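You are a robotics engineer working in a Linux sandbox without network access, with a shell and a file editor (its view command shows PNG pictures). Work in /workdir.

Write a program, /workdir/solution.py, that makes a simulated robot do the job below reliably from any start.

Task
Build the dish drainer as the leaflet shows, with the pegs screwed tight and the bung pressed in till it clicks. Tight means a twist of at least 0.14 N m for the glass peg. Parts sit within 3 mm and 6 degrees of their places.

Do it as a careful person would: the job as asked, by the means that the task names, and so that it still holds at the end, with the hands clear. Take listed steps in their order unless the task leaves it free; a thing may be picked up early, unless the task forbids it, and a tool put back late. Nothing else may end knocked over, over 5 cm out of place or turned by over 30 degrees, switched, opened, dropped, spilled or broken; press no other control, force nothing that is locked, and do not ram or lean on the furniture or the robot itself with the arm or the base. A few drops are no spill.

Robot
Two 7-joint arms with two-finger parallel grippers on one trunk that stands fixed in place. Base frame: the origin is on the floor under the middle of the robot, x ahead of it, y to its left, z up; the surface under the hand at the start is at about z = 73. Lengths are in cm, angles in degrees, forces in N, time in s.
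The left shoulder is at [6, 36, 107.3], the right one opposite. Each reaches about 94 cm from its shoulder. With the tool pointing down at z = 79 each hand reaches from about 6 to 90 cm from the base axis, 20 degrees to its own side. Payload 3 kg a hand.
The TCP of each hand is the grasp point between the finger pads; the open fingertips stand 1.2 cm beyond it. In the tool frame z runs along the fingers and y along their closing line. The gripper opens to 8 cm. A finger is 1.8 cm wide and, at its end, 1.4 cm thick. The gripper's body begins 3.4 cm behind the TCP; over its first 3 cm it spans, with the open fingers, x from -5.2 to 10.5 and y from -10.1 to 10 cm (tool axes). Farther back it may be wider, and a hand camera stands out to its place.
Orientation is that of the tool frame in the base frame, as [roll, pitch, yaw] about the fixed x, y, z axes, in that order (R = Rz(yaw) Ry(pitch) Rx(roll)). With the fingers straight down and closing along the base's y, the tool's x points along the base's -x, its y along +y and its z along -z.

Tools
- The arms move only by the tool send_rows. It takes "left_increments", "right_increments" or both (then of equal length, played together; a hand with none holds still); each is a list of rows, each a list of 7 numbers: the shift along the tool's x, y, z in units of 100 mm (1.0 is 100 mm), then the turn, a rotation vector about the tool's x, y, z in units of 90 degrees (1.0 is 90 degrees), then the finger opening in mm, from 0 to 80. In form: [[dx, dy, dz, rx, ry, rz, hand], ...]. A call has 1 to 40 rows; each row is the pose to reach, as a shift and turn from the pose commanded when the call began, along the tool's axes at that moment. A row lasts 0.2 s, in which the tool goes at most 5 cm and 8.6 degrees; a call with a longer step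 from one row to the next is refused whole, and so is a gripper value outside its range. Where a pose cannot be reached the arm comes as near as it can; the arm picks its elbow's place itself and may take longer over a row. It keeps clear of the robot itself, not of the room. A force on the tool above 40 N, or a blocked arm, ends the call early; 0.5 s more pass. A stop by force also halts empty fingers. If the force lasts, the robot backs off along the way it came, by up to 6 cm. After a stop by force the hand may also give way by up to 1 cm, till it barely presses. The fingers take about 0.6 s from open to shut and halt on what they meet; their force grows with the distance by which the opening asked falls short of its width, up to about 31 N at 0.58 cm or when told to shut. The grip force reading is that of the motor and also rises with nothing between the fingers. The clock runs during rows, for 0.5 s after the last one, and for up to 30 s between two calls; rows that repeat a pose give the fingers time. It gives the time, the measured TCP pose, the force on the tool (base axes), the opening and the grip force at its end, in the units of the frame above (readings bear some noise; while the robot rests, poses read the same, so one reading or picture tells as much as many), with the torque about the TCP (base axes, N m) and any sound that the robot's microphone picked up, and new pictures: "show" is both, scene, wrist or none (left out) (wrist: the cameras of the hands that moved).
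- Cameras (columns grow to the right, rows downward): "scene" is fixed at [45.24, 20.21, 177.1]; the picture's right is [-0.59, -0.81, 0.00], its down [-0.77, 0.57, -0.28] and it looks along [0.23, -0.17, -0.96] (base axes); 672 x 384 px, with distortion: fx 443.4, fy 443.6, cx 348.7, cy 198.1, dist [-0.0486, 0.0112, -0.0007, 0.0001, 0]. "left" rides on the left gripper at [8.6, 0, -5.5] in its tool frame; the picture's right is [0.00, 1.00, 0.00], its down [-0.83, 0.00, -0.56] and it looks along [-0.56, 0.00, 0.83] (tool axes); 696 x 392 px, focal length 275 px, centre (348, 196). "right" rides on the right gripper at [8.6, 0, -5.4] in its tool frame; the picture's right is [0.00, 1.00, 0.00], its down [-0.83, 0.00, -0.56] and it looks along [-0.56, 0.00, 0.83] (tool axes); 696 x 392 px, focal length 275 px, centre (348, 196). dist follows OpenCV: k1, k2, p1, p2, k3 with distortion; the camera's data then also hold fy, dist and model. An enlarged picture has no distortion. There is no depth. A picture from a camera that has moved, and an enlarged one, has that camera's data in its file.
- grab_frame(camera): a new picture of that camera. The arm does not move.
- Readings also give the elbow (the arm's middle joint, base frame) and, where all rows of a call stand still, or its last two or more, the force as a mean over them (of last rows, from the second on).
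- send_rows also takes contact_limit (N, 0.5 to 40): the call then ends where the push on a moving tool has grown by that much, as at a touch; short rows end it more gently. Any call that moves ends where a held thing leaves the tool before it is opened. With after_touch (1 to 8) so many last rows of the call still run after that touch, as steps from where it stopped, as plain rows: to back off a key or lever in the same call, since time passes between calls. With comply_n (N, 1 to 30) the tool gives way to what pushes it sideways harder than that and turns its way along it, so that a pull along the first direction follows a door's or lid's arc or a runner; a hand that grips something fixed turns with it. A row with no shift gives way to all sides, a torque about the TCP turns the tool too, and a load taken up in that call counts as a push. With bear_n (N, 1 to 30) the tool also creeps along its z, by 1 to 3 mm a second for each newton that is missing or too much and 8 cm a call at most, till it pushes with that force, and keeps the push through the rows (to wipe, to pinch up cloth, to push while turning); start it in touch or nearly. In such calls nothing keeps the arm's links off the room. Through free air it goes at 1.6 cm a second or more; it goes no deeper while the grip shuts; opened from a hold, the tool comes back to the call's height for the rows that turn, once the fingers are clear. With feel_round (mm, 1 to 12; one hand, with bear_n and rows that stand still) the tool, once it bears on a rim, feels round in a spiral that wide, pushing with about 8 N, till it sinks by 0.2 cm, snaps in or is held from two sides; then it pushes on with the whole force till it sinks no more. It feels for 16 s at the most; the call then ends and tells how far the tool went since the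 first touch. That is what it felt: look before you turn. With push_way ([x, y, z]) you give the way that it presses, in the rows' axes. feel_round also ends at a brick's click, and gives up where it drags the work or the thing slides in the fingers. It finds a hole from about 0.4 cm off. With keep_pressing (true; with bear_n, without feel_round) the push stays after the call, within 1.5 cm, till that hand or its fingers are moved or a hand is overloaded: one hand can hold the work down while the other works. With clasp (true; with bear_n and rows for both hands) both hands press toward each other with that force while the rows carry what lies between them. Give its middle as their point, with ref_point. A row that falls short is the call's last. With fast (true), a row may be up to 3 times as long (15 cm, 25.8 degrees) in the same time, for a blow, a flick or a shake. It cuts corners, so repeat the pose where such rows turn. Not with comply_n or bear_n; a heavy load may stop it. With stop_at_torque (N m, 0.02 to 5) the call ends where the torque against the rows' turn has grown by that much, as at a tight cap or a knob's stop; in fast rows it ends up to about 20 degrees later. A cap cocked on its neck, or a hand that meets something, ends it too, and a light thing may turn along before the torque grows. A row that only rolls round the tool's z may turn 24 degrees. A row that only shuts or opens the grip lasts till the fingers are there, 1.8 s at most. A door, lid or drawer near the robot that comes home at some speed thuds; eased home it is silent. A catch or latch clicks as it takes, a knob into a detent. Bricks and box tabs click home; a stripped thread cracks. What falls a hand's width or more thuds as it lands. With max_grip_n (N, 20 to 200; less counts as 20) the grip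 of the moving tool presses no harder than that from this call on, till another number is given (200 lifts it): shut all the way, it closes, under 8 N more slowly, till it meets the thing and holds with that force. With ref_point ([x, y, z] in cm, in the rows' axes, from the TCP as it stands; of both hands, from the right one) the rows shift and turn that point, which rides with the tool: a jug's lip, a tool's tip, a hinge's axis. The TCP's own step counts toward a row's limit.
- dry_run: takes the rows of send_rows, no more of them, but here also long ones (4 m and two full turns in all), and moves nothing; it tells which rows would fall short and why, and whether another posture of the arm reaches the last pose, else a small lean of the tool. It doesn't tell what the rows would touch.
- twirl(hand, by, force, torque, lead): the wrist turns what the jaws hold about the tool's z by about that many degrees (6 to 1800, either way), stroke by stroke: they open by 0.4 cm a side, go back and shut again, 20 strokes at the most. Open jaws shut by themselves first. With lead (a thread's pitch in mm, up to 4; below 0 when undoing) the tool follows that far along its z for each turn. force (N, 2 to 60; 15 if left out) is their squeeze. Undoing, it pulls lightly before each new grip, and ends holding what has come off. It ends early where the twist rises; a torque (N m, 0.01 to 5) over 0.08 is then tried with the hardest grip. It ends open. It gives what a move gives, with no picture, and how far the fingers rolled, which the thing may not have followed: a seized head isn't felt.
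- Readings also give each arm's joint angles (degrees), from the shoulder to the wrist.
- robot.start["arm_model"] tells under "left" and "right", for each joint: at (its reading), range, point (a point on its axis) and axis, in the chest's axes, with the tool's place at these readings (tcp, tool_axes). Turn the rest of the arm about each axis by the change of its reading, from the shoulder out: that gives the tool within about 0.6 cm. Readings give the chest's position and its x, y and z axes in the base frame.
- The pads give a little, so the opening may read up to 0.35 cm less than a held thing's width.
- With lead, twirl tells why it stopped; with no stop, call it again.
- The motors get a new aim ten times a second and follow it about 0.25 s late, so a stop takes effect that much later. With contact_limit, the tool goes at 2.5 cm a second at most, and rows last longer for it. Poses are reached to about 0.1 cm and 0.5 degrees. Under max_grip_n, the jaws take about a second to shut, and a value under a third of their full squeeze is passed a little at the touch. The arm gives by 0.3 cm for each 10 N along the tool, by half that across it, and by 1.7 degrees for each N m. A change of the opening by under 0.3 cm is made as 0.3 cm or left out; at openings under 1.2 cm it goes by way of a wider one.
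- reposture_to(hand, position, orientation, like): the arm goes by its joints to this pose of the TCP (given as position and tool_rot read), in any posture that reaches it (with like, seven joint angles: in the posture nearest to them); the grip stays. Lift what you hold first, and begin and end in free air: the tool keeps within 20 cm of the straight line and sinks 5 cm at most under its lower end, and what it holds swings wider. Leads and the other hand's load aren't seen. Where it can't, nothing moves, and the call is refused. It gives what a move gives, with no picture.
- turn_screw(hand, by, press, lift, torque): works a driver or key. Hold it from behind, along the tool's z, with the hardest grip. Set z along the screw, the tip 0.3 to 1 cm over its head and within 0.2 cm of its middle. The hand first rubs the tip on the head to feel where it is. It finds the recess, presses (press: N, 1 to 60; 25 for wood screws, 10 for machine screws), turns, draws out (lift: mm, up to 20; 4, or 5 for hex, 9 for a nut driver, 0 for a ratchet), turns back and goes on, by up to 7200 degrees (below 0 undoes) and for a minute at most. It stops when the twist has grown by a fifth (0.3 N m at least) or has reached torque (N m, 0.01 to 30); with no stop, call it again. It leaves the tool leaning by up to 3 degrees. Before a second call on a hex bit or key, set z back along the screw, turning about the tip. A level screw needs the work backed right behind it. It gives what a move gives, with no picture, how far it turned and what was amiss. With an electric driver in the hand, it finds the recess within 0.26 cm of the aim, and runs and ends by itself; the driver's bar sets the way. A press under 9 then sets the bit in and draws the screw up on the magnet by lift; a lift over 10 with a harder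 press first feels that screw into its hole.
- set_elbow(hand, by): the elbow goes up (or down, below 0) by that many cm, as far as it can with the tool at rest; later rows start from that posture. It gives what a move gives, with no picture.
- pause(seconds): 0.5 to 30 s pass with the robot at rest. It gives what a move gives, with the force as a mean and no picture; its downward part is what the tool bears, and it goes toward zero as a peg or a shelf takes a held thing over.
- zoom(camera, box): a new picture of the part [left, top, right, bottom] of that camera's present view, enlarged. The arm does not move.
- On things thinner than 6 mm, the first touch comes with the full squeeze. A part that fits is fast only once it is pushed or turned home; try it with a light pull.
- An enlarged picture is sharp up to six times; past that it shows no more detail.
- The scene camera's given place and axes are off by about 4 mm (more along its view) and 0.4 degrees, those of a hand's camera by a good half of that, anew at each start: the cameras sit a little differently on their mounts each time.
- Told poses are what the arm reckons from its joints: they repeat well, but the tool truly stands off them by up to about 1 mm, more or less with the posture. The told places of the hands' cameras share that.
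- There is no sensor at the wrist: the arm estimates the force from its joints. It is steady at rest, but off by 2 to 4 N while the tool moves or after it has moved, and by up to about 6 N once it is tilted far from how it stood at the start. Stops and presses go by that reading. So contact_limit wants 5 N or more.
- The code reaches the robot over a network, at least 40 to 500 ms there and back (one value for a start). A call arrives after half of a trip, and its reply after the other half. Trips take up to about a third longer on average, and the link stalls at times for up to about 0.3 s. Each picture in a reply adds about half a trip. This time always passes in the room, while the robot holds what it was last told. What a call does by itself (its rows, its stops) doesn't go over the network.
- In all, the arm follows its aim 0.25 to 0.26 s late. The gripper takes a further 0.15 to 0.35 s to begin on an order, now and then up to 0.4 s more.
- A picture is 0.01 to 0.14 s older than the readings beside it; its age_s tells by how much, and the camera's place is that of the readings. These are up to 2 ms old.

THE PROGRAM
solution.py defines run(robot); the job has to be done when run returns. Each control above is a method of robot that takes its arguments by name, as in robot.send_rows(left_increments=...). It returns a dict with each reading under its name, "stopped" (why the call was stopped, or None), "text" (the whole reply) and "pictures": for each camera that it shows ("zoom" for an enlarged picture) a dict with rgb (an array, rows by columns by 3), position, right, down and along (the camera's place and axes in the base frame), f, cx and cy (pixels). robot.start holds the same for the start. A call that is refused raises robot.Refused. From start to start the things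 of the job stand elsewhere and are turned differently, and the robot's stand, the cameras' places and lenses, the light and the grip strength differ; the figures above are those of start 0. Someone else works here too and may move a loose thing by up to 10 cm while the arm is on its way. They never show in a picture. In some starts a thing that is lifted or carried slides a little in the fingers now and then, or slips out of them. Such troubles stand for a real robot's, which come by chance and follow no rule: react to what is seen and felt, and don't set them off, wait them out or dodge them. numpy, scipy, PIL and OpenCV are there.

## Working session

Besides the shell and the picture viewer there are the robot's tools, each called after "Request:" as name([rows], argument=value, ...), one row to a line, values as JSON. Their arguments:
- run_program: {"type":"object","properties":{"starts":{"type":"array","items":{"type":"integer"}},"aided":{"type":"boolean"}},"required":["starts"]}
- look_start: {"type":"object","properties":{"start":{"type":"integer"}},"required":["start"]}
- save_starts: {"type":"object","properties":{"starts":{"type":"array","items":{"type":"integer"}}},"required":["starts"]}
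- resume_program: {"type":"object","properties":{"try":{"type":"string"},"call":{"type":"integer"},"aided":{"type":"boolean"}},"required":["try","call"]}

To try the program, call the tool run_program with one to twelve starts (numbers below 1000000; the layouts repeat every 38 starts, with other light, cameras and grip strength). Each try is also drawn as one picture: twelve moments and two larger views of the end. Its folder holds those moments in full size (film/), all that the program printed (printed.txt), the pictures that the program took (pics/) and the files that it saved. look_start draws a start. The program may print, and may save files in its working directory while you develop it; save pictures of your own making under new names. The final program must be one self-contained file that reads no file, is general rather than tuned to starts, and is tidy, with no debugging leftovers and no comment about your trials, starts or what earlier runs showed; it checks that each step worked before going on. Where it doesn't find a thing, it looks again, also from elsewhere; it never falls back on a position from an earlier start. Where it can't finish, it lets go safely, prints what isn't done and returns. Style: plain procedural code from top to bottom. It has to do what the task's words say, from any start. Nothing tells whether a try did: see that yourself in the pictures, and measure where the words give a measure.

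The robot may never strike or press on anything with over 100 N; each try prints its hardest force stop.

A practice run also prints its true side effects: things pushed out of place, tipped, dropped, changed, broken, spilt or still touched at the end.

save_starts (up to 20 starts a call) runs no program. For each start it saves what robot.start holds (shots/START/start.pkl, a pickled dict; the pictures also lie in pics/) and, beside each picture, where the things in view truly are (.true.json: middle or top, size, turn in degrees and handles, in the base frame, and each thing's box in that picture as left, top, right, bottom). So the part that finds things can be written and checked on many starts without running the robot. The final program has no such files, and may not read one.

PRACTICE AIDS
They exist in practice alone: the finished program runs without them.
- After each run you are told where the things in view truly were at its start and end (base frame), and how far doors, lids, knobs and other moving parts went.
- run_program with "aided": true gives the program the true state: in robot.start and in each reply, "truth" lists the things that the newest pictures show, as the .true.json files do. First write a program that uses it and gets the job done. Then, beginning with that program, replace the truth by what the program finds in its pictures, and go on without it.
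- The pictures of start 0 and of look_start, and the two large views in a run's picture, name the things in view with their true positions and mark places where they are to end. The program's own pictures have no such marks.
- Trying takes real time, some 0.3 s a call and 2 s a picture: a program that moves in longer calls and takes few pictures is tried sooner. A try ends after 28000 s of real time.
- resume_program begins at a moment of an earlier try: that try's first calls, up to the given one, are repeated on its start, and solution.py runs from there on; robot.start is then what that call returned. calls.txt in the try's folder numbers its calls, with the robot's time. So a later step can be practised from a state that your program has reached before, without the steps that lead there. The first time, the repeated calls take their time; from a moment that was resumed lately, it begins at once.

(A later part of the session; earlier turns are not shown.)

```bash
cd /workdir && cat src/10_head.py src/15_parts.py src/30_motion.py
```

```text
"""Builds the dish drainer: rails, pegs, hoops, bung, cutlery holder, divider.

Lengths are in cm, angles in degrees, poses are 4 x 4 matrices in the robot's base frame.
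"""
import itertools

import cv2
import numpy as np
from scipy.spatial.transform import Rotation

HANDS = ("left", "right")
UP = np.array([0.0, 0.0, 1.0])
S = {}  # the robot, its last readings and what is known of the things on the table


# ---------------------------------------------------------------- poses

def turn(axis, degrees):
    T = np.eye(4)
    axis = np.eye(3)["xyz".index(axis)] if isinstance(axis, str) else axis
    T[:3, :3] = Rotation.from_rotvec(np.radians(degrees) * axis).as_matrix()
    return T


def shift(x, y, z):
    T = np.eye(4)
    T[:3, 3] = x, y, z
    return T


def inv(T):
    out = np.eye(4)
    out[:3, :3] = T[:3, :3].T
    out[:3, 3] = -T[:3, :3].T @ T[:3, 3]
    return out


def carry(T, points):
    return np.asarray(points, float) @ T[:3, :3].T + T[:3, 3]


def nudge(x):
    """The pose of a shift x[:3] and a rotation vector x[3:]."""
    T = shift(*x[:3])
    T[:3, :3] = Rotation.from_rotvec(np.radians(x[3:6])).as_matrix()
    return T


def as_six(T):
    return np.r_[T[:3, 3], Rotation.from_matrix(T[:3, :3]).as_rotvec(degrees=True)]


def unit(v):
    return v / (np.linalg.norm(v, axis=-1, keepdims=True) + 1e-12)


def angle(a, b):
    return np.degrees(np.arccos(np.clip(unit(a) @ unit(b), -1, 1)))


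def heading(v):
    return np.degrees(np.arctan2(v[1], v[0]))


def wrap(degrees):
    return (degrees + 180) % 360 - 180


DOWN = turn("y", 180)  # the tool pointing down, its camera on the robot's side


# ---------------------------------------------------------------- shapes, as convex sets of corners

def block(xs, ys, zs):
    return np.array(list(itertools.product(xs, ys, zs)), float)


def circle(radius, z, n=32):
    a = np.linspace(0, 2 * np.pi, n, endpoint=False)
    return np.c_[radius * np.cos(a), radius * np.sin(a), np.full(n, z)]


def lathe(*profile):
    return np.vstack([circle(radius, z) for radius, z in profile])


def rounded(half_x, half_y, radius, z):
    a = np.radians(np.add.outer([0, 90, 180, 270], np.linspace(0, 90, 6)))
    x = np.array([[1], [-1], [-1], [1]]) * (half_x - radius) + radius * np.cos(a)
    y = np.array([[1], [1], [-1], [-1]]) * (half_y - radius) + radius * np.sin(a)
    return np.c_[x.ravel(), y.ravel(), np.full(x.size, z)]




# ---------------------------------------------------------------- the kit
# A part's frame has z up as it is fitted, and its origin in the middle of its underside. The base's frame
# has x toward the leaflet and y toward the hoops; its origin lies on the parts board.

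BOARD_THICKNESS, TRAY_FLOOR = 1.0, 0.8
STUD_X, STUD_Y, STUD_TOP, BOSS_TOP = 5.5, (-6.8, 13.8), 4.5, 1.6
RAIL_TOP = BOSS_TOP + 2.0
HOOP_HOLES = (-6.4, -3.2, 0.0, 3.2, 6.4)
DRAIN = (-5.8, -12.2, 1.57)
FRAME = (2.83, -11.98)
BOARD = block((-14, 16), (-38, 38), (-BOARD_THICKNESS, 0))
TABLE = block((-43, 38), (-60, 60), (-BOARD_THICKNESS,))
WALL_Y = -63.0

BASE = {"pieces": [(np.vstack([rounded(9.5, 16.0, 1.38, z) for z in (0.53, 1.73)]), "white")],
        "rims": [(circle(0.72, DRAIN[2]) + (DRAIN[0], DRAIN[1], 0), UP, "hole")]}


def walls(x, y, half_x, half_y, thickness, top):
    xs, ys = x + np.array([-half_x, half_x]), y + np.array([-half_y, half_y])
    return ([block((a, a - np.sign(a - x) * thickness), ys, (0, top)) for a in xs]
            + [block(xs, (b, b - np.sign(b - y) * thickness), (0, top)) for b in ys])


GROUND = [BOARD, block((-9.5, 9.5), (-16, 16), (0, TRAY_FLOOR))]
FIXTURES = (
    walls(0, 0, 9.5, 16.0, 0.5, 1.75) + walls(*FRAME, 4.65, 3.25, 0.3, 1.75)
    + [lathe((1.3, 0), (1.3, DRAIN[2])) + (DRAIN[0], DRAIN[1], 0)]
    + [lathe((radius, 0), (radius, top)) + (x, y, 0) for x in (STUD_X, -STUD_X) for y in STUD_Y
       for radius, top in ((0.9, BOSS_TOP), (0.3, STUD_TOP))]
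    # the board's stands for hoops, divider, bung and pegs
    + [block((x - 1.0, x + 1.0), (19.5, 36.5), (0, 2.0)) for x in (2.5, 13.5)]
    + [block((-8.3, -6.3), (19.8, 25.8), (0, 2.6)), lathe((1.3, 0), (1.3, 0.9)) + (12.8, -33.5, 0)]
    + [lathe((0.2, 0), (0.2, 0.6)) + (-10.5 + 5.8 * k, -33.5, 0) for k in range(4)]
    # the leaflet, which leans back, and the wall
    + [block((x, 40), (-22, 22), (0, 1.55 * (x - 17.5))) for x in np.arange(18.3, 36)]
    + [block((-70, 60), (WALL_Y - 20, WALL_Y + 1), (0, 45))])


def hoop_pieces(half=5.5, height=8.23, bend=2.0, rod=0.285):
    path = [(half, 0.0, 0.0)] + [(half - bend + bend * np.cos(a), height - bend + bend * np.sin(a), a)
                                 for a in np.radians(np.linspace(0, 90, 5))]
    path += [(-x, z, np.pi - a) for x, z, a in path[::-1]]
    ring = circle(rod, 0, 12)
    rings = [np.c_[x + ring[:, 0] * np.cos(a), ring[:, 1], z + ring[:, 0] * np.sin(a)] for x, z, a in path]
    return [(np.vstack(rings[i:i + 2]), "dark") for i in range(len(rings) - 1)]


def rail_holes():
    top = [(circle(0.32, 2.0) + (x, 0, 0), UP, "hole") for x in HOOP_HOLES + (-10.3, 10.3)]
    return top + [(circle(0.32, 0.0) + (x, 0, 0), -UP, "hole") for x in (-10.3, 10.3)]


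# rests: the turns from upright in which the part stays put; twins: how many turns about z look alike
UPRIGHT, FLIPPED = np.eye(4), turn("x", 180)
KIT = {
    "rail": {"count": 2, "twins": 2, "rests": [UPRIGHT, turn("x", 90), FLIPPED], "rims": rail_holes(),
             "pieces": [(block((-11.5, 11.5), (-1.1, 1.1), (0, 2.0)), "wood")]},
    "peg": {"count": 4, "twins": 24, "rests": [UPRIGHT, turn("y", 90)],
            "pieces": [(lathe((0.9, 0), (0.9, 7.22)), "wood"),
                       (lathe((0.93, 7.22), (0.93, 8.28), (0.79, 8.6)), "mint")]},
    "hoop": {"count": 5, "twins": 2, "rests": [UPRIGHT, turn("x", 90)], "pieces": hoop_pieces()},
    "bung": {"count": 1, "twins": 24, "rests": [UPRIGHT, turn("y", 90), FLIPPED],
             "rims": [(circle(1.05, 2.2), UP, "crease"), (circle(0.63, 0), -UP, "crease")],
             "pieces": [(lathe((0.63, 0), (0.70, 0.77)), "orange"),
                        (lathe((1.2, 0.77), (1.2, 2.0), (1.05, 2.2)), "orange")]},
    "holder": {"count": 1, "twins": 2, "rests": [UPRIGHT, turn("x", 90), turn("y", 90), FLIPPED],
               "rims": [(rounded(3.92, 2.52, 0.1, 9.0), UP, "hole")],
               "pieces": [(np.vstack([rounded(4.2, 2.8, 0.35, z) for z in (0, 9.0)]), "green")]},
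    "divider": {"count": 1, "twins": 2, "rests": [UPRIGHT, turn("x", 90)],
                "pieces": [(block((-2.45, 2.45), (-0.2, 0.2), (0, 10.4)), "pale")]},
}

# Where a part may be gripped: the point between the pads, the closing line, the part's width there, the
# widest slant of the fingers from the part's z, how many places on the pad may serve, and the grip's cost.
HOLDS = {
    "rail": [((s, 0, 1.2), "y", 2.2, 38, 2, (s / 3.5) ** 2) for s in np.arange(-9, 9.1, 1.5)],
    "peg": [((0, 0, 7.2), "y", 1.8, 90, 3, 0), ((0, 0, 4.3), "y", 1.8, 90, 3, 4)],
    "hoop": ([((s, 0, 8.23), "y", 0.57, 38, 1, s ** 2 / 2) for s in (-2, -1, 0, 1, 2)]
             + [((s, 0, 5.2), "x", 0.57, 90, 9, 5) for s in (-5.5, 5.5)]),
    "bung": [((0, 0, 1.4), "y", 2.4, 180, 7, 0)],
    "holder": ([((s, 0, 8.1), "y", 5.6, 90, 2, abs(s) / 2) for s in (-3, -1.5, 0, 1.5, 3)]
               + [((s, 0, 0.9), "y", 5.6, 180, 1, 3) for s in (-3, 0, 3)]
               + [((s, y, 8.1), "x", 0.3, 53, 1, 4) for s in (-4.06, 4.06) for y in (-1.0, 1.0)]),
    "divider": ([((s, 0, 9.7), "y", 0.4, 53, 2, abs(s) / 2) for s in (-1.5, 0, 1.5)]
                + [((0, 0, 9.7), "x", 4.9, 90, 9, 3)]),
}


def corners_of(kind):
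    return np.vstack([corners for corners, _ in KIT[kind]["pieces"]])


def middle_of(kind):
    return (corners_of(kind).min(0) + corners_of(kind).max(0)) / 2


def pieces_of(part):
    return [carry(part["pose"], corners) for corners, _ in KIT[part["kind"]]["pieces"]]


def centre_of(part):
    return carry(part["pose"], middle_of(part["kind"]))


def resting(kind, rest, x, y, level):
    """The pose of a part that lies turned by `rest` on that level, with its middle over (x, y)."""
    T = rest @ shift(*-middle_of(kind))
    return shift(x, y, level - carry(T, corners_of(kind))[:, 2].min()) @ T


# ---------------------------------------------------------------- moving

UPPER_ARM, FOREARM = 32.66, 39.28


def side_of(hand):
    return 1 if hand == "left" else -1


def other(hand):
    return HANDS[hand == "left"]


def reading(hand, name):
    return np.array(S["reply"][hand + "_" + name])


def tool(hand):
    T = shift(*reading(hand, "position"))
    T[:3, :3] = Rotation.from_euler("xyz", reading(hand, "tool_rot"), degrees=True).as_matrix()
    return T


def facing(position, yaw=0, lean=0):
    """A tool pose; with lean above 0 the fingers point away from the camera's side."""
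    return shift(*position) @ turn("z", yaw) @ turn("y", -lean) @ DOWN


def posture(hand, T):
    """The arm, elbow up, at tool poses T: the wrist from the shoulder, the forearm's direction, the wrist's
    bend, and its roll from the middle of its range."""
    z = T[..., :3, 2]
    flange = T[..., :3, 3] - 20.7 * z - S["shoulder"][hand]
    forearm = flange
    for _ in range(3):
        outward = unit(forearm - z * np.sum(forearm * z, -1, keepdims=True))
        wrist = flange - 8.8 * outward
        span = np.linalg.norm(wrist, axis=-1)
        dip = np.arccos(np.clip((span ** 2 + FOREARM ** 2 - UPPER_ARM ** 2) / (2 * span * FOREARM), -1, 1))
        slope = (np.arcsin(wrist[..., 2] / span) - dip - np.radians(12.1))[..., None]
        forearm = unit(wrist * (1, 1, 0)) * np.cos(slope) + UP * np.sin(slope)
    bend = np.degrees(np.arccos(np.clip(np.sum(forearm * z, -1), -1, 1)))
    bend *= np.sign(np.sum(outward * np.cross(np.cross(forearm, UP), z), -1))
    roll = np.degrees(np.arctan2(-np.sum(outward * T[..., :3, 1], -1), -np.sum(outward * T[..., :3, 0], -1)))
    return wrist, forearm, bend, wrap(roll + 45 * side_of(hand))


def strain(hand, T):
    """What it costs the arm to hold the tool at T; infinite where it can't."""
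    wrist, _, bend, roll = posture(hand, T)
    span = np.linalg.norm(wrist, axis=-1)
    sideways = np.sum(T[..., :3, 2] * np.cross(UP, unit(wrist * (1, 1, 0))), -1)
    # the elbow swings out to the side from which the tool leans
    along = (span ** 2 + UPPER_ARM ** 2 - FOREARM ** 2) / (2 * span)
    swing = np.sqrt(np.maximum(UPPER_ARM ** 2 - along ** 2, 0)) * sideways
    elbow_y = S["shoulder"][hand][1] + (along * wrist[..., 1] - swing * wrist[..., 0]) / span
    cost = (np.maximum(span - 68, 0) ** 2 / 3 + np.maximum(30 - bend, 0) / 8 + np.abs(swing) / 10
            + np.abs(roll - 45 * side_of(hand)) / 200 + np.maximum(np.abs(roll) - 125, 0) / 15)
    fine = (span < 71.2) & (span > 28) & (bend > 12) & (np.abs(roll) < 148)
    return np.where(fine & (elbow_y > S["base"][1, 3] + WALL_Y + 15), cost, np.inf)


def lean_and_yaw(hand, T):
    """Splits a tool pose into its lean, as a rotation vector, and its yaw within the wrist's range."""
    lean = unit(np.cross(-UP, T[:3, 2])) * angle(-UP, T[:3, 2])
    yaw = heading((inv(nudge(np.r_[0, 0, 0, lean])) @ T @ DOWN)[:3, 0])
    about = heading(T[:3, 3] - S["shoulder"][hand]) + posture(hand, T)[3] - 45 * side_of(hand)
    return np.r_[T[:3, 3], lean, about + wrap(yaw - about)]


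def line(hand, start, end, step=4.0, swing=7.0):
    """Evenly spaced tool poses after `start`, up to `end`."""
    a, b = lean_and_yaw(hand, start), lean_and_yaw(hand, end)
    d = b - a
    n = int(max(np.linalg.norm(d[:3]) / step, np.linalg.norm(d[3:]) / swing)) + 1
    return [nudge(x[:6]) @ turn("z", x[6]) @ DOWN for x in a + np.arange(1, n + 1)[:, None] * d / n]


def send(hand, poses, opening=None, **options):
    """Plays tool poses as rows. Returns whether the call ran to its end."""
    if opening is not None:
        S["opening"][hand] = opening
    while poses:
        rows = [as_six(inv(S["aim"][hand]) @ T) for T in poses[:40]]
        rows = list(itertools.takewhile(lambda x: np.linalg.norm(x[3:]) < 160, rows))
        increments = [list(x / (10, 10, 10, 90, 90, 90)) + [10 * S["opening"][hand]] for x in rows]
        S["reply"] = S["robot"].send_rows(**{hand + "_increments": increments}, **options)
        S["aim"][hand], poses = poses[len(rows) - 1], poses[len(rows):]
        short = as_six(inv(S["aim"][hand]) @ tool(hand))
        told(hand, len(rows), options)  # dbg
        if S["reply"]["stopped"] or "bear_n" in options or np.abs(short / (1, 1, 1, 3, 3, 3)).max() > 1:
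            S["aim"][hand] = tool(hand)
        if S["reply"]["stopped"]:
            return False
    return True


def move(hand, T, opening=None, step=4.0, **options):
    return send(hand, line(hand, S["aim"][hand], T, step), opening, **options)


def grip(hand, opening):
    send(hand, [S["aim"][hand]], opening)
    return float(reading(hand, "width"))
```

```bash
cd /workdir && cat src/35_room.py src/50_plan.py src/60_handle.py
```

```text
# ---------------------------------------------------------------- keeping clear of things

CELL, MAP_CORNER = 0.2, np.float32([10, -90])
HAND_BOXES = [  # body, clamp, camera (two), its stalk, flange; in the tool's frame
    ((-3.1, 3.1), (-10.1, 10.1), (-9.9, -3.4)), ((-5.3, -3.1), (-2.6, 2.6), (-9.9, -4.6)),
    ((7.0, 9.7), (-2.0, 2.0), (-8.5, -5.0)), ((9.7, 10.6), (-2.0, 2.0), (-8.5, -5.7)),
    ((3.1, 7.0), (-1.0, 1.0), (-9.0, -6.0)), ((-5.3, 5.3), (-5.3, 5.3), (-20.0, -10.0))]


def skin(box, gap):
    """Points on the faces of a box, but for its rear one."""
    points = block(*[np.linspace(a, b, int(abs(b - a) / gap) + 2) for a, b in box])
    return points[np.any(points == points.max(0), axis=1) | np.any((points == points.min(0))[:, :2], axis=1)]


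HAND_SKIN = np.vstack([skin(box, 0.9) for box in HAND_BOXES[:-1]] + [skin(HAND_BOXES[-1], 1.8)])
JOINT_SKIN = lathe((0, -7), (2, -6.7), (4, -5.7), (5.5, -4.3), (7, 0))[::2]


def hand_points(opening):
    roots = [skin(((-1, 1), (side * (opening / 2 + a), side * (opening / 2 + b)), z), 0.7) for side in (-1, 1)
             for a, b, z in ((0.8, 2.2, (-2.0, -0.6)), (1.2, 3.0, (-3.4, -2.0)))]
    ends = [skin(((-0.9, 0.9), (side * opening / 2, side * (opening / 2 + 1.4)), (-0.6, 1.2)), 0.7) for side in (-1, 1)]
    return np.vstack([HAND_SKIN] + roots + ends)


def filling(kind):
    """Points all through a part, its corners among them."""
    chance = np.random.default_rng(0)
    points = [corners_of(kind)]
    for corners, _ in KIT[kind]["pieces"]:
        a, b = corners[chance.integers(len(corners), size=(2, 600 // len(KIT[kind]["pieces"])))]
        points.append(a + chance.random((len(a), 1)) * (b - a))
    return np.vstack(points)


def relief(fixed, parts=(), grow=1):
    """A map of heights, with these pieces of the base's frame and these parts in it."""
    heights = np.full((600, 900), S["base"][2, 3] - BOARD_THICKNESS, np.float32)
    pieces = [carry(S["base"], piece) for piece in fixed] + [piece for part in parts for piece in pieces_of(part)]
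    for piece in sorted(pieces, key=lambda corners: corners[:, 2].max()):
        cells = ((piece[:, :2] - MAP_CORNER) / CELL)[:, ::-1].astype(np.float32)
        cv2.fillConvexPoly(heights, np.round(cv2.convexHull(cells)).astype(np.int32), float(piece[:, 2].max()))
    return cv2.dilate(heights, np.ones((2 * grow + 1,) * 2, np.uint8))


def standing(*without):
    """The parts whose places are known, but for these and those in a hand."""
    return [part for part in S["parts"] if part["pose"] is not None
            and not any(part is gone for gone in without + tuple(S["held"].values()))]


def surroundings(*without, grow=1):
    return relief(GROUND + FIXTURES, standing(*without), grow)


def level_at(heights, points):
    cells = (np.float32(points[..., :2]) - MAP_CORNER) / np.float32(CELL) + np.float32(0.5)
    return np.take(heights, cells[..., 0].astype(np.int32) * heights.shape[1] + cells[..., 1].astype(np.int32),
                   mode="clip")


def headroom(heights, points):
    return np.min(points[..., 2] - level_at(heights, points), -1)


def room(hand, T, points, heights):
    """For each tool pose of T, how far the wrist and these points of the tool's frame are above things."""
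    wrist, forearm = posture(hand, T)[:2]
    arm = np.concatenate([(S["shoulder"][hand] + wrist - back * forearm)[:, None] + JOINT_SKIN for back in (0, 12)], 1)
    points = np.float32(np.c_[points, np.ones(len(points))].T)
    free = [headroom(heights, (np.float32(T[k:k + 50, :3]) @ points).transpose(0, 2, 1)) for k in range(0, len(T), 50)]
    return np.minimum(headroom(heights, arm), np.concatenate(free))


def raised(T, by):
    return shift(0, 0, by) @ T


def travel(hand, target, opening=None, margin=1.5):
    """Goes to the target: up, across and down where something stands in the way."""
    start, part = S["aim"][hand], S["held"].get(hand)
    points = hand_points(max(S["opening"][hand], opening or 0))
    if part:
        points = np.vstack([points, carry(part["in_hand"], filling(part["kind"]))])
    way = np.array([start] + line(hand, start, target, 1.0, 4.0))
    short = margin - room(hand, way, points, surroundings(grow=4))
    stops = [target]
    if short.max() > 0:
        level = min(np.max((way[:, 2, 3] + short)[short > 0]), S["base"][2, 3] + 32)
        stops = [raised(T, max(level - T[2, 3], 0)) for T in (start, target)] + stops
    poses = []
    for a, b in zip([start] + stops, stops):
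        if not np.allclose(a, b):
            poses += line(hand, a, b, *((4.5, 8.0) if part else (7.0, 16.0)))
            poses.append(b)
    return send(hand, poses, opening, **({} if part else {"fast": True}))


def park(hand):
    place = S["base"][:3, 3] + (-24, 42 * side_of(hand), 28)
    if np.linalg.norm(S["aim"][hand][:3, 3] - place) > 3:
        travel(hand, facing(place))


def bring_in(hand, target, opening=None):
    """Travels with one hand, once the other is out of the way."""
    park(other(hand))
    return travel(hand, target, opening)


# ---------------------------------------------------------------- choosing hands and grips

GAP = 1.4  # how much wider than a part the fingers open
BACK = shift(0, 0, -3.0)  # the last stretch, along the fingers
ON_PAD = [(0, 0.3), (0, 0.6), (0, 0.95), (0.45, 0.6), (-0.45, 0.6), (0.45, 0.9), (-0.45, 0.9), (0.7, 1.05), (-0.7, 1.05)]


def grips_of(kind):
    """The tool poses, in the part's frame, at which the hand's body keeps clear of it; their widths and costs."""
    if kind not in S["grips"]:
        grips, points = [], filling(kind)
        flips = (0,) if KIT[kind]["twins"] > 2 else (0, 180)
        for point, closing, width, widest, choices, cost in HOLDS[kind]:
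            for slant, flip, (x, z) in itertools.product(np.arange(-172.5, 181, 7.5), flips, ON_PAD[:choices]):
                if abs(slant) <= widest:
                    G = facing(point, flip + 90 * (closing == "x"), slant) @ shift(-x, 0, -z)
                    q = carry(inv(G), points)
                    if not any(np.any((q[:, 0] > xs[0] - 0.3) & (q[:, 0] < xs[1] + 0.3) & (np.abs(q[:, 1]) < ys[1] + 0.3)
                                      & (q[:, 2] < zs[1] + 0.4)) for xs, ys, zs in HAND_BOXES):
                        grips.append((G, width, cost + min(abs(slant), 60) / 25 + 2 * np.hypot(x, z - 0.3)))
        S["grips"][kind] = [np.array(column) for column in zip(*grips)]
    return S["grips"][kind]


def access(kind, pose, heights):
    """For each hand and grip, the cost of holding the part at this pose, and the best tool pose for it."""
    grips, widths, _ = grips_of(kind)
    tools = (pose @ twins_of(kind))[None] @ grips[:, None]
    costs = np.full((2,) + tools.shape[:2], np.inf)
    for h, hand in enumerate(HANDS):
        steep = (tools[..., 2, 2] < -0.45) & (np.abs(tools[..., 2, 1]) < 0.5)
        T = tools[steep]
        costs[h][steep] = (strain(hand, T) + 0.3 * strain(hand, raised(T @ BACK, 6))
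                           + (np.arccos(np.clip(-T[:, 2, 2], -1, 1)) / 0.6) ** 2)
        for width in set(widths):
            pick = np.isfinite(costs[h]) & (widths == width)[:, None]
            if pick.any():
                free = np.minimum(*[room(hand, T, hand_points(width + GAP), heights)
                                    for T in (tools[pick], tools[pick] @ BACK)])
                costs[h][pick] += np.where(free < 0.08, np.inf, 3 * np.maximum(0.5 - free, 0))
    best = costs.argmin(2)
    return costs.min(2), tools[np.arange(len(grips)), best]


def lay_bys(kind, heights):
    """Free poses in which the part can be set down between two grips."""
    rests = KIT[kind]["rests"] if kind in ("bung", "holder") else [UPRIGHT] * (kind in ("rail", "peg"))
    spots = [(-20, y) for y in (-12, -4, 4, 12)] + [(-27, y) for y in (-8, 8)] + [(-12, -3)] * (kind == "bung")
    wide = cv2.dilate(heights, np.ones((13, 13), np.uint8))
    poses = []
    for (x, y), rest in itertools.product(spots, rests):
        place = carry(S["base"], (x, y, 0))
        lying = abs(rest[2, 2]) < 0.5
        yaws = range(0, 360, 45) if lying else (0,) if KIT[kind]["twins"] > 2 else (0, 60, 90, 120)
        for yaw in yaws if rest is not FLIPPED else ():
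            level = level_at(heights, place)
            pose = resting(kind, turn("z", yaw) @ rest, *place[:2], level)
            if level_at(heights if x > -14 else wide, carry(pose, filling(kind))).max() < level + 0.05:
                poses.append(pose)
    return poses


def route(part, goal, heights, detours=True):
    """The first leg of the best way to bring the part to the goal (None: to any lay-by), or None if there is none.

    A leg has the hand, the part's width, the tool poses at which it is taken and left, and the whole way's cost."""
    kind = part["kind"]
    _, widths, grip_costs = grips_of(kind)
    places = [part["pose"]] + ([] if goal is None else [goal])
    options = [access(kind, pose, heights) for pose in places]
    if not np.isfinite(options[0][0]).any():
        return None
    if goal is not None:
        options[1] = (options[1][0] + grip_costs, options[1][1])
    if goal is None or (detours and np.min(options[0][0] + options[1][0] + grip_costs) > 5):
        places += lay_bys(kind, heights)
        options += [access(kind, pose, heights) for pose in places[len(options):]]
    costs = np.array([cost for cost, _ in options])
    legs = np.array([np.min(cost + costs + grip_costs, axis=(1, 2)) for cost in costs]) + 4
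    to_go = np.where(np.arange(len(places)) == 1, 0, np.inf) if goal is not None else np.zeros(len(places))
    for _ in range(3):
        to_go = np.minimum(to_go, np.min(legs + to_go, axis=1))
    if len(places) < 2 or not np.isfinite(legs[0, 1:] + to_go[1:]).any():
        return None
    k = 1 + np.argmin(legs[0, 1:] + to_go[1:])
    h, g = np.unravel_index(np.argmin(costs[0] + costs[k] + grip_costs), costs[0].shape)
    return {"hand": HANDS[h], "width": widths[g], "take": options[0][1][h, g], "leave": options[k][1][h, g],
            "grip": grips_of(kind)[0][g], "last": goal is not None and k == 1, "cost": legs[0, k] + to_go[k]}


# ---------------------------------------------------------------- taking and leaving

def silhouettes(*without):
    return [piece for part in standing(*without) for piece in pieces_of(part)]


def in_front(view, part):
    """The pieces of other parts that are nearer to the camera than this one."""
    distance = np.linalg.norm(centre_of(part) - eye(view)[:3, 3])
    return [piece for piece in silhouettes(part) if np.linalg.norm(piece.mean(0) - eye(view)[:3, 3]) < distance]


def holding(hand):
    """Whether the fingers are still as far apart as the part is wide; if not, the part counts as lost."""
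    part = S["held"].get(hand)
    if part and reading(hand, "width") < max(part["width"] - 0.45, 0.15):
        note("LOST", part["kind"], S["reply"]["stopped"])  # dbg
        part.update(seen=tool(hand)[:3, 3] * (1, 1, 0) + UP * S["base"][2, 3], pose=None, inspected=False)
        del S["held"][hand]
    return hand in S["held"]


def back_off(hand, opening=None):
    """Draws the open fingers away from what they were round."""
    if opening is not None:
        grip(hand, opening)
    back = S["aim"][hand] @ BACK
    send(hand, line(hand, S["aim"][hand], back, 1.5) + line(hand, back, raised(back, 5)))


def take(part, leg):
    """Looks at the part once more, grips it and lifts it. Returns whether the hand holds it."""
    hand, kind = leg["hand"], part["kind"]
    opening = min(leg["width"] + GAP, 8.0)
    bring_in(hand, raised(leg["take"] @ BACK, 5), opening)
    view = look(hand, np.vstack(pieces_of(part)), 2.0)
    pose, quality = refit(kind, part["pose"], [view], 0.7, in_front(view, part))
    note("take", kind, hand, "q%.2f" % quality, as_six(inv(part["pose"]) @ pose), pose[:3, 3])  # dbg
    if quality < 0.55:
        part["pose"] = None
        return False
    moved, T = apart(kind, pose, part["pose"]), pose @ inv(part["pose"]) @ leg["take"]
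    part["pose"], part["seen"] = pose, carry(pose, middle_of(kind))
    if moved > 0.8:
        return False
    move(hand, T @ BACK)
    move(hand, T, step=0.5, contact_limit=8)
    if np.linalg.norm(tool(hand)[:3, 3] - T[:3, 3]) < 0.3 and -0.35 < grip(hand, 0) - leg["width"] < 0.25:
        S["held"][hand] = part
        part.update(in_hand=inv(leg["grip"]), width=leg["width"], inspected=False)
        move(hand, raised(S["aim"][hand], 3), step=0.8)
        return holding(hand)
    back_off(hand, opening)
    part["pose"] = None
    return False


def check_grip(hand, view):
    """Finds from the view how the part now lies between the fingers. Returns how well it was seen."""
    part = S["held"][hand]
    spread = (0.5, 0.05, 0.5, 4 if part["kind"] == "hoop" else 1, 5, 0.5)
    pose, quality = fit(KIT[part["kind"]], view["tool"] @ part["in_hand"], [view], spread, 0.4, view["tool"])
    note("in hand", part["kind"], "q%.2f" % quality, as_six(inv(view["tool"]) @ pose @ inv(part["in_hand"])))  # dbg
    if quality > 0.4:
        part["in_hand"] = inv(view["tool"]) @ pose
    return quality


def let_go(hand):
    part = S["held"].pop(hand)
    part["pose"] = tool(hand) @ part["in_hand"]
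    part["seen"] = centre_of(part)
    back_off(hand, min(part["width"] + GAP, 8.0))


def set_down(hand, target):
    """Stands the held part on the table, at this pose."""
    part = S["held"][hand]
    travel(hand, raised(target, 2) @ inv(part["in_hand"]))
    if holding(hand):
        check_grip(hand, snap(hand))
        T = target @ inv(part["in_hand"])
        move(hand, raised(T, 0.6))
        move(hand, raised(T, -0.15), step=0.15, contact_limit=6)
    if holding(hand):
        let_go(hand)
        part["pose"] = target


def clear_way(part):
    """Moves aside the loose part that most hinders the hand at this one. Returns whether there was one."""
    def ease(neighbour):
        return np.min(access(part["kind"], part["pose"], surroundings(part, neighbour))[0] + grips_of(part["kind"])[2])

    def distance(neighbour):
        return np.linalg.norm(centre_of(neighbour) - centre_of(part))

    loose = [p for p in standing(part) if not p["fitted"] and distance(p) < 16]
    for neighbour in sorted(loose, key=lambda p: (ease(p), distance(p))):
        leg = route(neighbour, None, surroundings(neighbour))
        note("clear way", neighbour["kind"], centre_of(neighbour), leg is not None)  # dbg
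        if leg:
            if take(neighbour, leg):
                set_down(leg["hand"], leg["leave"] @ inv(leg["grip"]))
            return True
    return False


def fetch(kind, goal):
    """Gets a part of this kind into a hand that can fit it. Returns the hand and the part's pose to be, or None."""
    for _ in range(12):
        loose = [part for part in S["parts"] if part["kind"] == kind and not part["fitted"]]
        for part in loose:
            if part["pose"] is None and not part.get("missing"):
                part["missing"] = not locate(part)
            if part["pose"] is not None and kind == "bung" and not part["inspected"] and not inspect(part):
                part["missing"] = not locate(part)
        loose = [part for part in loose if part["pose"] is not None]
        if not loose:
            return None
        direct = [route(part, goal, surroundings(part), False) for part in loose]
        order = np.argsort([leg["cost"] if leg else np.inf for leg in direct], kind="stable")
        for part in [loose[k] for k in order]:
            leg = route(part, goal, surroundings(part))
            if leg:
                break
        if leg:
            note("leg", kind, leg["hand"], "%.1f" % leg["cost"], "last" * leg["last"], lean_and_yaw(leg["hand"], leg["take"]), lean_and_yaw(leg["hand"], leg["leave"]))  # dbg
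        if not leg:
            if not clear_way(loose[0]):
                return None
        elif take(part, leg):
            if leg["last"]:
                return leg["hand"], leg["leave"] @ inv(leg["grip"])
            set_down(leg["hand"], leg["leave"] @ inv(leg["grip"]))
    return None
```

```bash
cd /workdir && cat src/70_fit.py src/90_dbg.py src/91_dev.py e6.py build.py t13.py t14.py
```

```text
# ---------------------------------------------------------------- fitting

def assembly():
    """The shape, in the base's frame, of the base with its studs and rails."""
    shape = {"pieces": list(BASE["pieces"]), "rims": list(BASE["rims"])}
    return shape


def sight(hand, target):
    """From a view at the place: how the part lies in the hand, and the tool pose that puts it at the target."""
    part, view = S["held"][hand], snap(hand)
    check_grip(hand, view)
    hiding = silhouettes() + [carry(view["tool"] @ part["in_hand"], corners) for corners, _ in KIT[part["kind"]]["pieces"]]
    base, quality = fit(assembly(), S["base"], [view], (0.05, 0.05, 0.02, 0, 0, 0.1), 0.25, None, hiding)
    note("sight q%.2f" % quality, as_six(inv(S["base"]) @ base), "at target", (base @ inv(S["base"]) @ target)[:3, 3] - target[:3, 3])  # dbg
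    if quality > 0.5:
        target = base @ inv(S["base"]) @ target
    return target @ inv(part["in_hand"])


def line_up(hand, T):
    """Brings the tool to T as nearly as the arm allows."""
    move(hand, T, step=1.0)
    corners = carry(S["held"][hand]["in_hand"], corners_of(S["held"][hand]["kind"]))
    for _ in range(4):
        miss = (carry(T, corners) - carry(tool(hand), corners))[:, :2]
        note("   miss %.3f" % np.linalg.norm(miss, axis=1).max())  # dbg
        if np.linalg.norm(miss, axis=1).max() < 0.05:
            break
        move(hand, S["aim"][hand] @ nudge(0.8 * as_six(inv(tool(hand)) @ T)))


def insert(hand, target, depth, force, slack=0.2):
    """Lowers the held part by `depth` into its place. Returns whether it went home."""
    part = S["held"][hand]
    travel(hand, raised(target, depth + 1.5) @ inv(part["in_hand"]))
    for dx, dy in ((0, 0), (0, 0), (0.12, 0), (-0.12, 0), (0, 0.12), (0, -0.12)):
        if not holding(hand):
            return False
        T = shift(dx, dy, 0) @ sight(hand, target)
        line_up(hand, raised(T, depth + 0.3))
        move(hand, raised(S["aim"][hand], -depth - 0.6), step=0.15, contact_limit=force)
        short = tool(hand)[2, 3] - T[2, 3]
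        note("insert", part["kind"], "short %.2f" % short, "of", depth)  # dbg
        if short < slack:
            return holding(hand)
        move(hand, raised(T, depth + 1.5), step=1.0)
    return False


def in_place(part, hand):
    """Looks whether the part sits where it was left."""
    view = look(hand, np.vstack(pieces_of(part)), 2.0)
    pose, quality = fit(KIT[part["kind"]], part["pose"], [view], (0.3, 0.3, 0.3, 3, 3, 3), 0.5,
                        shift(*centre_of(part)), in_front(view, part))
    note("in place", part["kind"], "q%.2f" % quality, as_six(inv(S["base"]) @ pose), "apart %.2f" % apart(part["kind"], pose, part["pose"]))  # dbg
    return True


def install(kind, goal, depth, force, slack=0.2):
    """Fetches a part of this kind and fits it at the goal, a pose in the base's frame. Returns the part, or None."""
    for _ in range(3):
        got = fetch(kind, S["base"] @ goal)
        if got is None:
            return None
        hand, target = got
        part = S["held"][hand]
        if insert(hand, target, depth, force, slack):
            let_go(hand)
            part["pose"], part["fitted"] = target, True
            if in_place(part, hand):
                return part
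        elif holding(hand):
            raise RuntimeError("stuck " + kind)  # dbg
    return None


def get_ready(robot):
    wake(robot)
    S["base"] = shift(70, 0, 74)
    move("left", facing((46, 42, 105)))
    move("right", facing((54, -5, 110)))
    S["base"] = find_base(snap("right"))
    bases = []
    for kind in KIT:
        S["parts"] += [{"kind": kind, "pose": None, "seen": None, "fitted": False, "inspected": False}
                       for _ in range(KIT[kind]["count"])]
    for hand in ("right", "left"):
        S["base"], quality = learn_camera(hand)
        bases.append(as_six(S["base"]) * (1, 1, 1, 0, 0, 1))
        S["base"] = nudge(np.mean(bases, 0))
        survey(hand, (1, 28 * side_of(hand), 0))
import os, pickle, time, traceback  # dbg
np.set_printoptions(precision=2, suppress=True, linewidth=220)  # dbg
def note(*a):  # dbg
    if S.get("logfile") == "-": return print(*a)  # dbg
    with open(S.get("logfile", "log.txt"), "a") as f: print(S.get("reply", {}).get("time_s", ""), "#%d" % S.get("calls", 0), *a, file=f)  # dbg
def draw(view, pairs, T):  # dbg
    im = view.setdefault("dbg", np.ascontiguousarray(np.clip(view["rgb"] * 190 / S["white"][view["hand"]][1], 0, 255).astype(np.uint8)[:, :, ::-1]))  # dbg
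    for p, r in zip(project(view, carry(T, pairs[0])), misses(view, pairs, T)):  # dbg
        cv2.circle(im, (int(round(p[0])), int(round(p[1]))), 1, (0, 255, 0) if abs(r) < 1.5 else (0, 0, 255), -1)  # dbg
    if "tag" in view: cv2.imwrite(view["tag"] + ".jpg", im)  # dbg
def keep(view):  # dbg
    S["calls"] = S.get("calls", 0) + 1; S["pics"] = S.get("pics", 2) + 1  # dbg
    view["tag"] = "d%04d" % S["calls"]; note("pic", view["hand"], view["tag"], "f%.0f" % view["f"], "w", view["width"])  # dbg
def told(hand, n, options):  # dbg
    S["calls"] = S.get("calls", 0) + 1; r = S["reply"]; T = tool(hand); A = S["aim"][hand]  # dbg
    more = " | ".join(l for l in r["text"].split("\n") if not l.startswith(("left_", "right_", "chest", "time_s")) and "joints allow" not in l)  # dbg
    note("  ", hand[0], n, T[:3, 3], "tilt%.0f" % angle(-UP, T[:3, 2]), "e", T[:3, 3] - A[:3, 3], Rotation.from_matrix(T[:3, :3] @ A[:3, :3].T).as_rotvec(degrees=True).round(1), "F", reading(hand, "contact_force"), "T", reading(hand, "torque"), "w", reading(hand, "width"), "q", reading(hand, "joint angles")[[2, 3, 4, 5, 6]].round(0), options or "", more)  # dbg
def checkpoint(name):  # dbg
    note("CHECKPOINT", name, "call", S["calls"])  # dbg
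    pickle.dump({k: v for k, v in S.items() if k not in ("robot", "reply", "grips")}, open("cp_%s.pkl" % name, "wb"))  # dbg
def restore(robot, blob):  # dbg
    import base64, zlib  # dbg
    S.update(pickle.loads(zlib.decompress(base64.b64decode(blob))), robot=robot, reply=robot.start, grips={})  # dbg
def run(robot):
    try:
        get_ready(robot); checkpoint('ready')
        for x in (STUD_X,-STUD_X): install('rail',shift(x,3.5,BOSS_TOP)@turn('z',90),STUD_TOP-BOSS_TOP,12)
        checkpoint('rails')
        install('peg',shift(-STUD_X,STUD_Y[0],STUD_TOP-0.3),0.3,8,0.25)
        checkpoint('peg')
        for y in HOOP_HOLES[2:4]: install('hoop',shift(0,3.5+y,RAIL_TOP-1.6),1.6,10,1.0)
        checkpoint('hoops')
        install('bung',shift(*DRAIN[:2],DRAIN[2]-0.77),0.77,10,0.65)
        checkpoint('bung')
        install('holder',shift(*FRAME,TRAY_FLOOR),0.95,10,0.5)
        checkpoint('holder')
        install('divider',shift(*FRAME,TRAY_FLOOR+0.3)@turn('z',90),8.7,10,1.0)
        checkpoint('divider')
    except Exception:
        note(traceback.format_exc()); print(traceback.format_exc()[-400:])
import glob,sys
def source(final=False):
    t=''.join(open(f).read() for f in sorted(glob.glob('/workdir/src/*.py')))
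    if final: t=''.join(l for l in t.splitlines(True) if not l.rstrip().endswith('# dbg')).rstrip()+'\n'
    return t
if __name__=='__main__':
    a=sys.argv[1:]; t=source('final' in a)
    for f in a:
        if f.endswith('.py'): t+='\n'+open(f).read()
    compile(t,'solution.py','exec'); open('/workdir/solution.py','w').write(t)
from t10 import *
def scene(s):
    r=R(); r.start=pickle.load(open(f'shots/{s}/start.pkl','rb')); wake(r); S['logfile']='-'
    tr=truth(s); pg=[t['centre'] for t in tr if 'peg' in t['name']]; B=np.array([min(c[0] for c in pg)+10.5,pg[0][1]+33.5,74]); S['base']=shift(*B)
    P=[('peg',shift(*B+(-10.5+5.8*k,-33.5,0))) for k in range(4)]+[('hoop',shift(*B+(8,21.6+3.2*k,.4))) for k in range(5)]+[('divider',shift(*B+(-7.3,22.8,0))@turn('z',90))]
    for t in tr:
        for k in ('rail','bung','holder'):
            if k in t['name']:
                tilt=t['tilt'] if t['tilt']>80 else 0
                rest=turn('z',t['yaw']+(90 if k=='holder' else 0))@turn('x' if k=='rail' else 'y',180 if tilt>150 else 90 if tilt else 0)
                P.append((k,shift(*t['centre'])@rest@shift(*-middle_of(k))))
    S['parts']=[{'kind':k,'pose':T} for k,T in P]
def goals():
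    B=S['base']
    return [('rail',B@shift(x,3.5,1.6)@turn('z',90)) for x in (5.5,-5.5)]+[('peg',B@shift(x,y,3.6)) for x in (5.5,-5.5) for y in STUD_Y]+[('hoop',B@shift(0,3.5+y,2.1)) for y in HOOP_HOLES]+[('bung',B@shift(*DRAIN[:2],.8)),('holder',B@shift(*FRAME,.8)),('divider',B@shift(*FRAME,1.1)@turn('z',90))]
def desc(T): return 'y%.0f/%.0f'%(heading(-T[:3,0]),angle(-UP,T[:3,2]))
if __name__=='__main__':
  for s in map(int,sys.argv[1:]):
    scene(s); t0=time.time(); out=[]
    for kind,goal in goals():
        ps=[p for p in S['parts'] if p['kind']==kind and not p.get('done')]
        if not ps: continue
        p=min(ps,key=lambda p:(p['pose'][1,3]*(-1 if kind=='rail' else 1)+p['pose'][0,3]*.01)); o=kind[:3]+':'
        for k in range(4):
            leg=route(p,goal,surroundings(p))
            if leg is None:
                o+='NONE'
                if kind=='rail':
                    leg=route(p,goal,surroundings(*[q for q in S['parts'] if q['kind']=='peg'],p)); o+='(ok w/o pegs)' if leg else ''
                break
            G=leg['grip']; o+='%s[%.1f %s>%s s%.1f] '%(leg['hand'][0],leg['cost'],desc(leg['take']),desc(leg['leave']),carry(G,(0,0,.3))[0])
            if leg['last']: break
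            p['pose']=leg['leave']@inv(G)
        p['pose']=goal; p['done']=1; out.append(o)
    print(s,S['base'][:2,3],'%.0fs'%(time.time()-t0),'; '.join(out))
from t13 import *
scene(13); p=[p for p in S['parts'] if p['kind']=='bung'][0]; print(len(hand_points(3)))
G,w,c=grips_of('bung'); H=surroundings(p)
for pose in (p['pose'],dict(goals())['bung']):
    t0=time.time(); a=access('bung',pose,H)[0]; print(time.time()-t0,[(round(heading([-g[2,2],g[0,2]])),round(float(x),1)) for g,x in zip(G,a[1]) if np.isfinite(x)])
for pose in lay_bys('bung',H)[::9]: a=access('bung',pose,H)[0]; print(pose[:3,3],[(round(heading([-g[2,2],g[0,2]])),round(float(x),1)) for g,x in zip(G,a[1]) if np.isfinite(x)])
```

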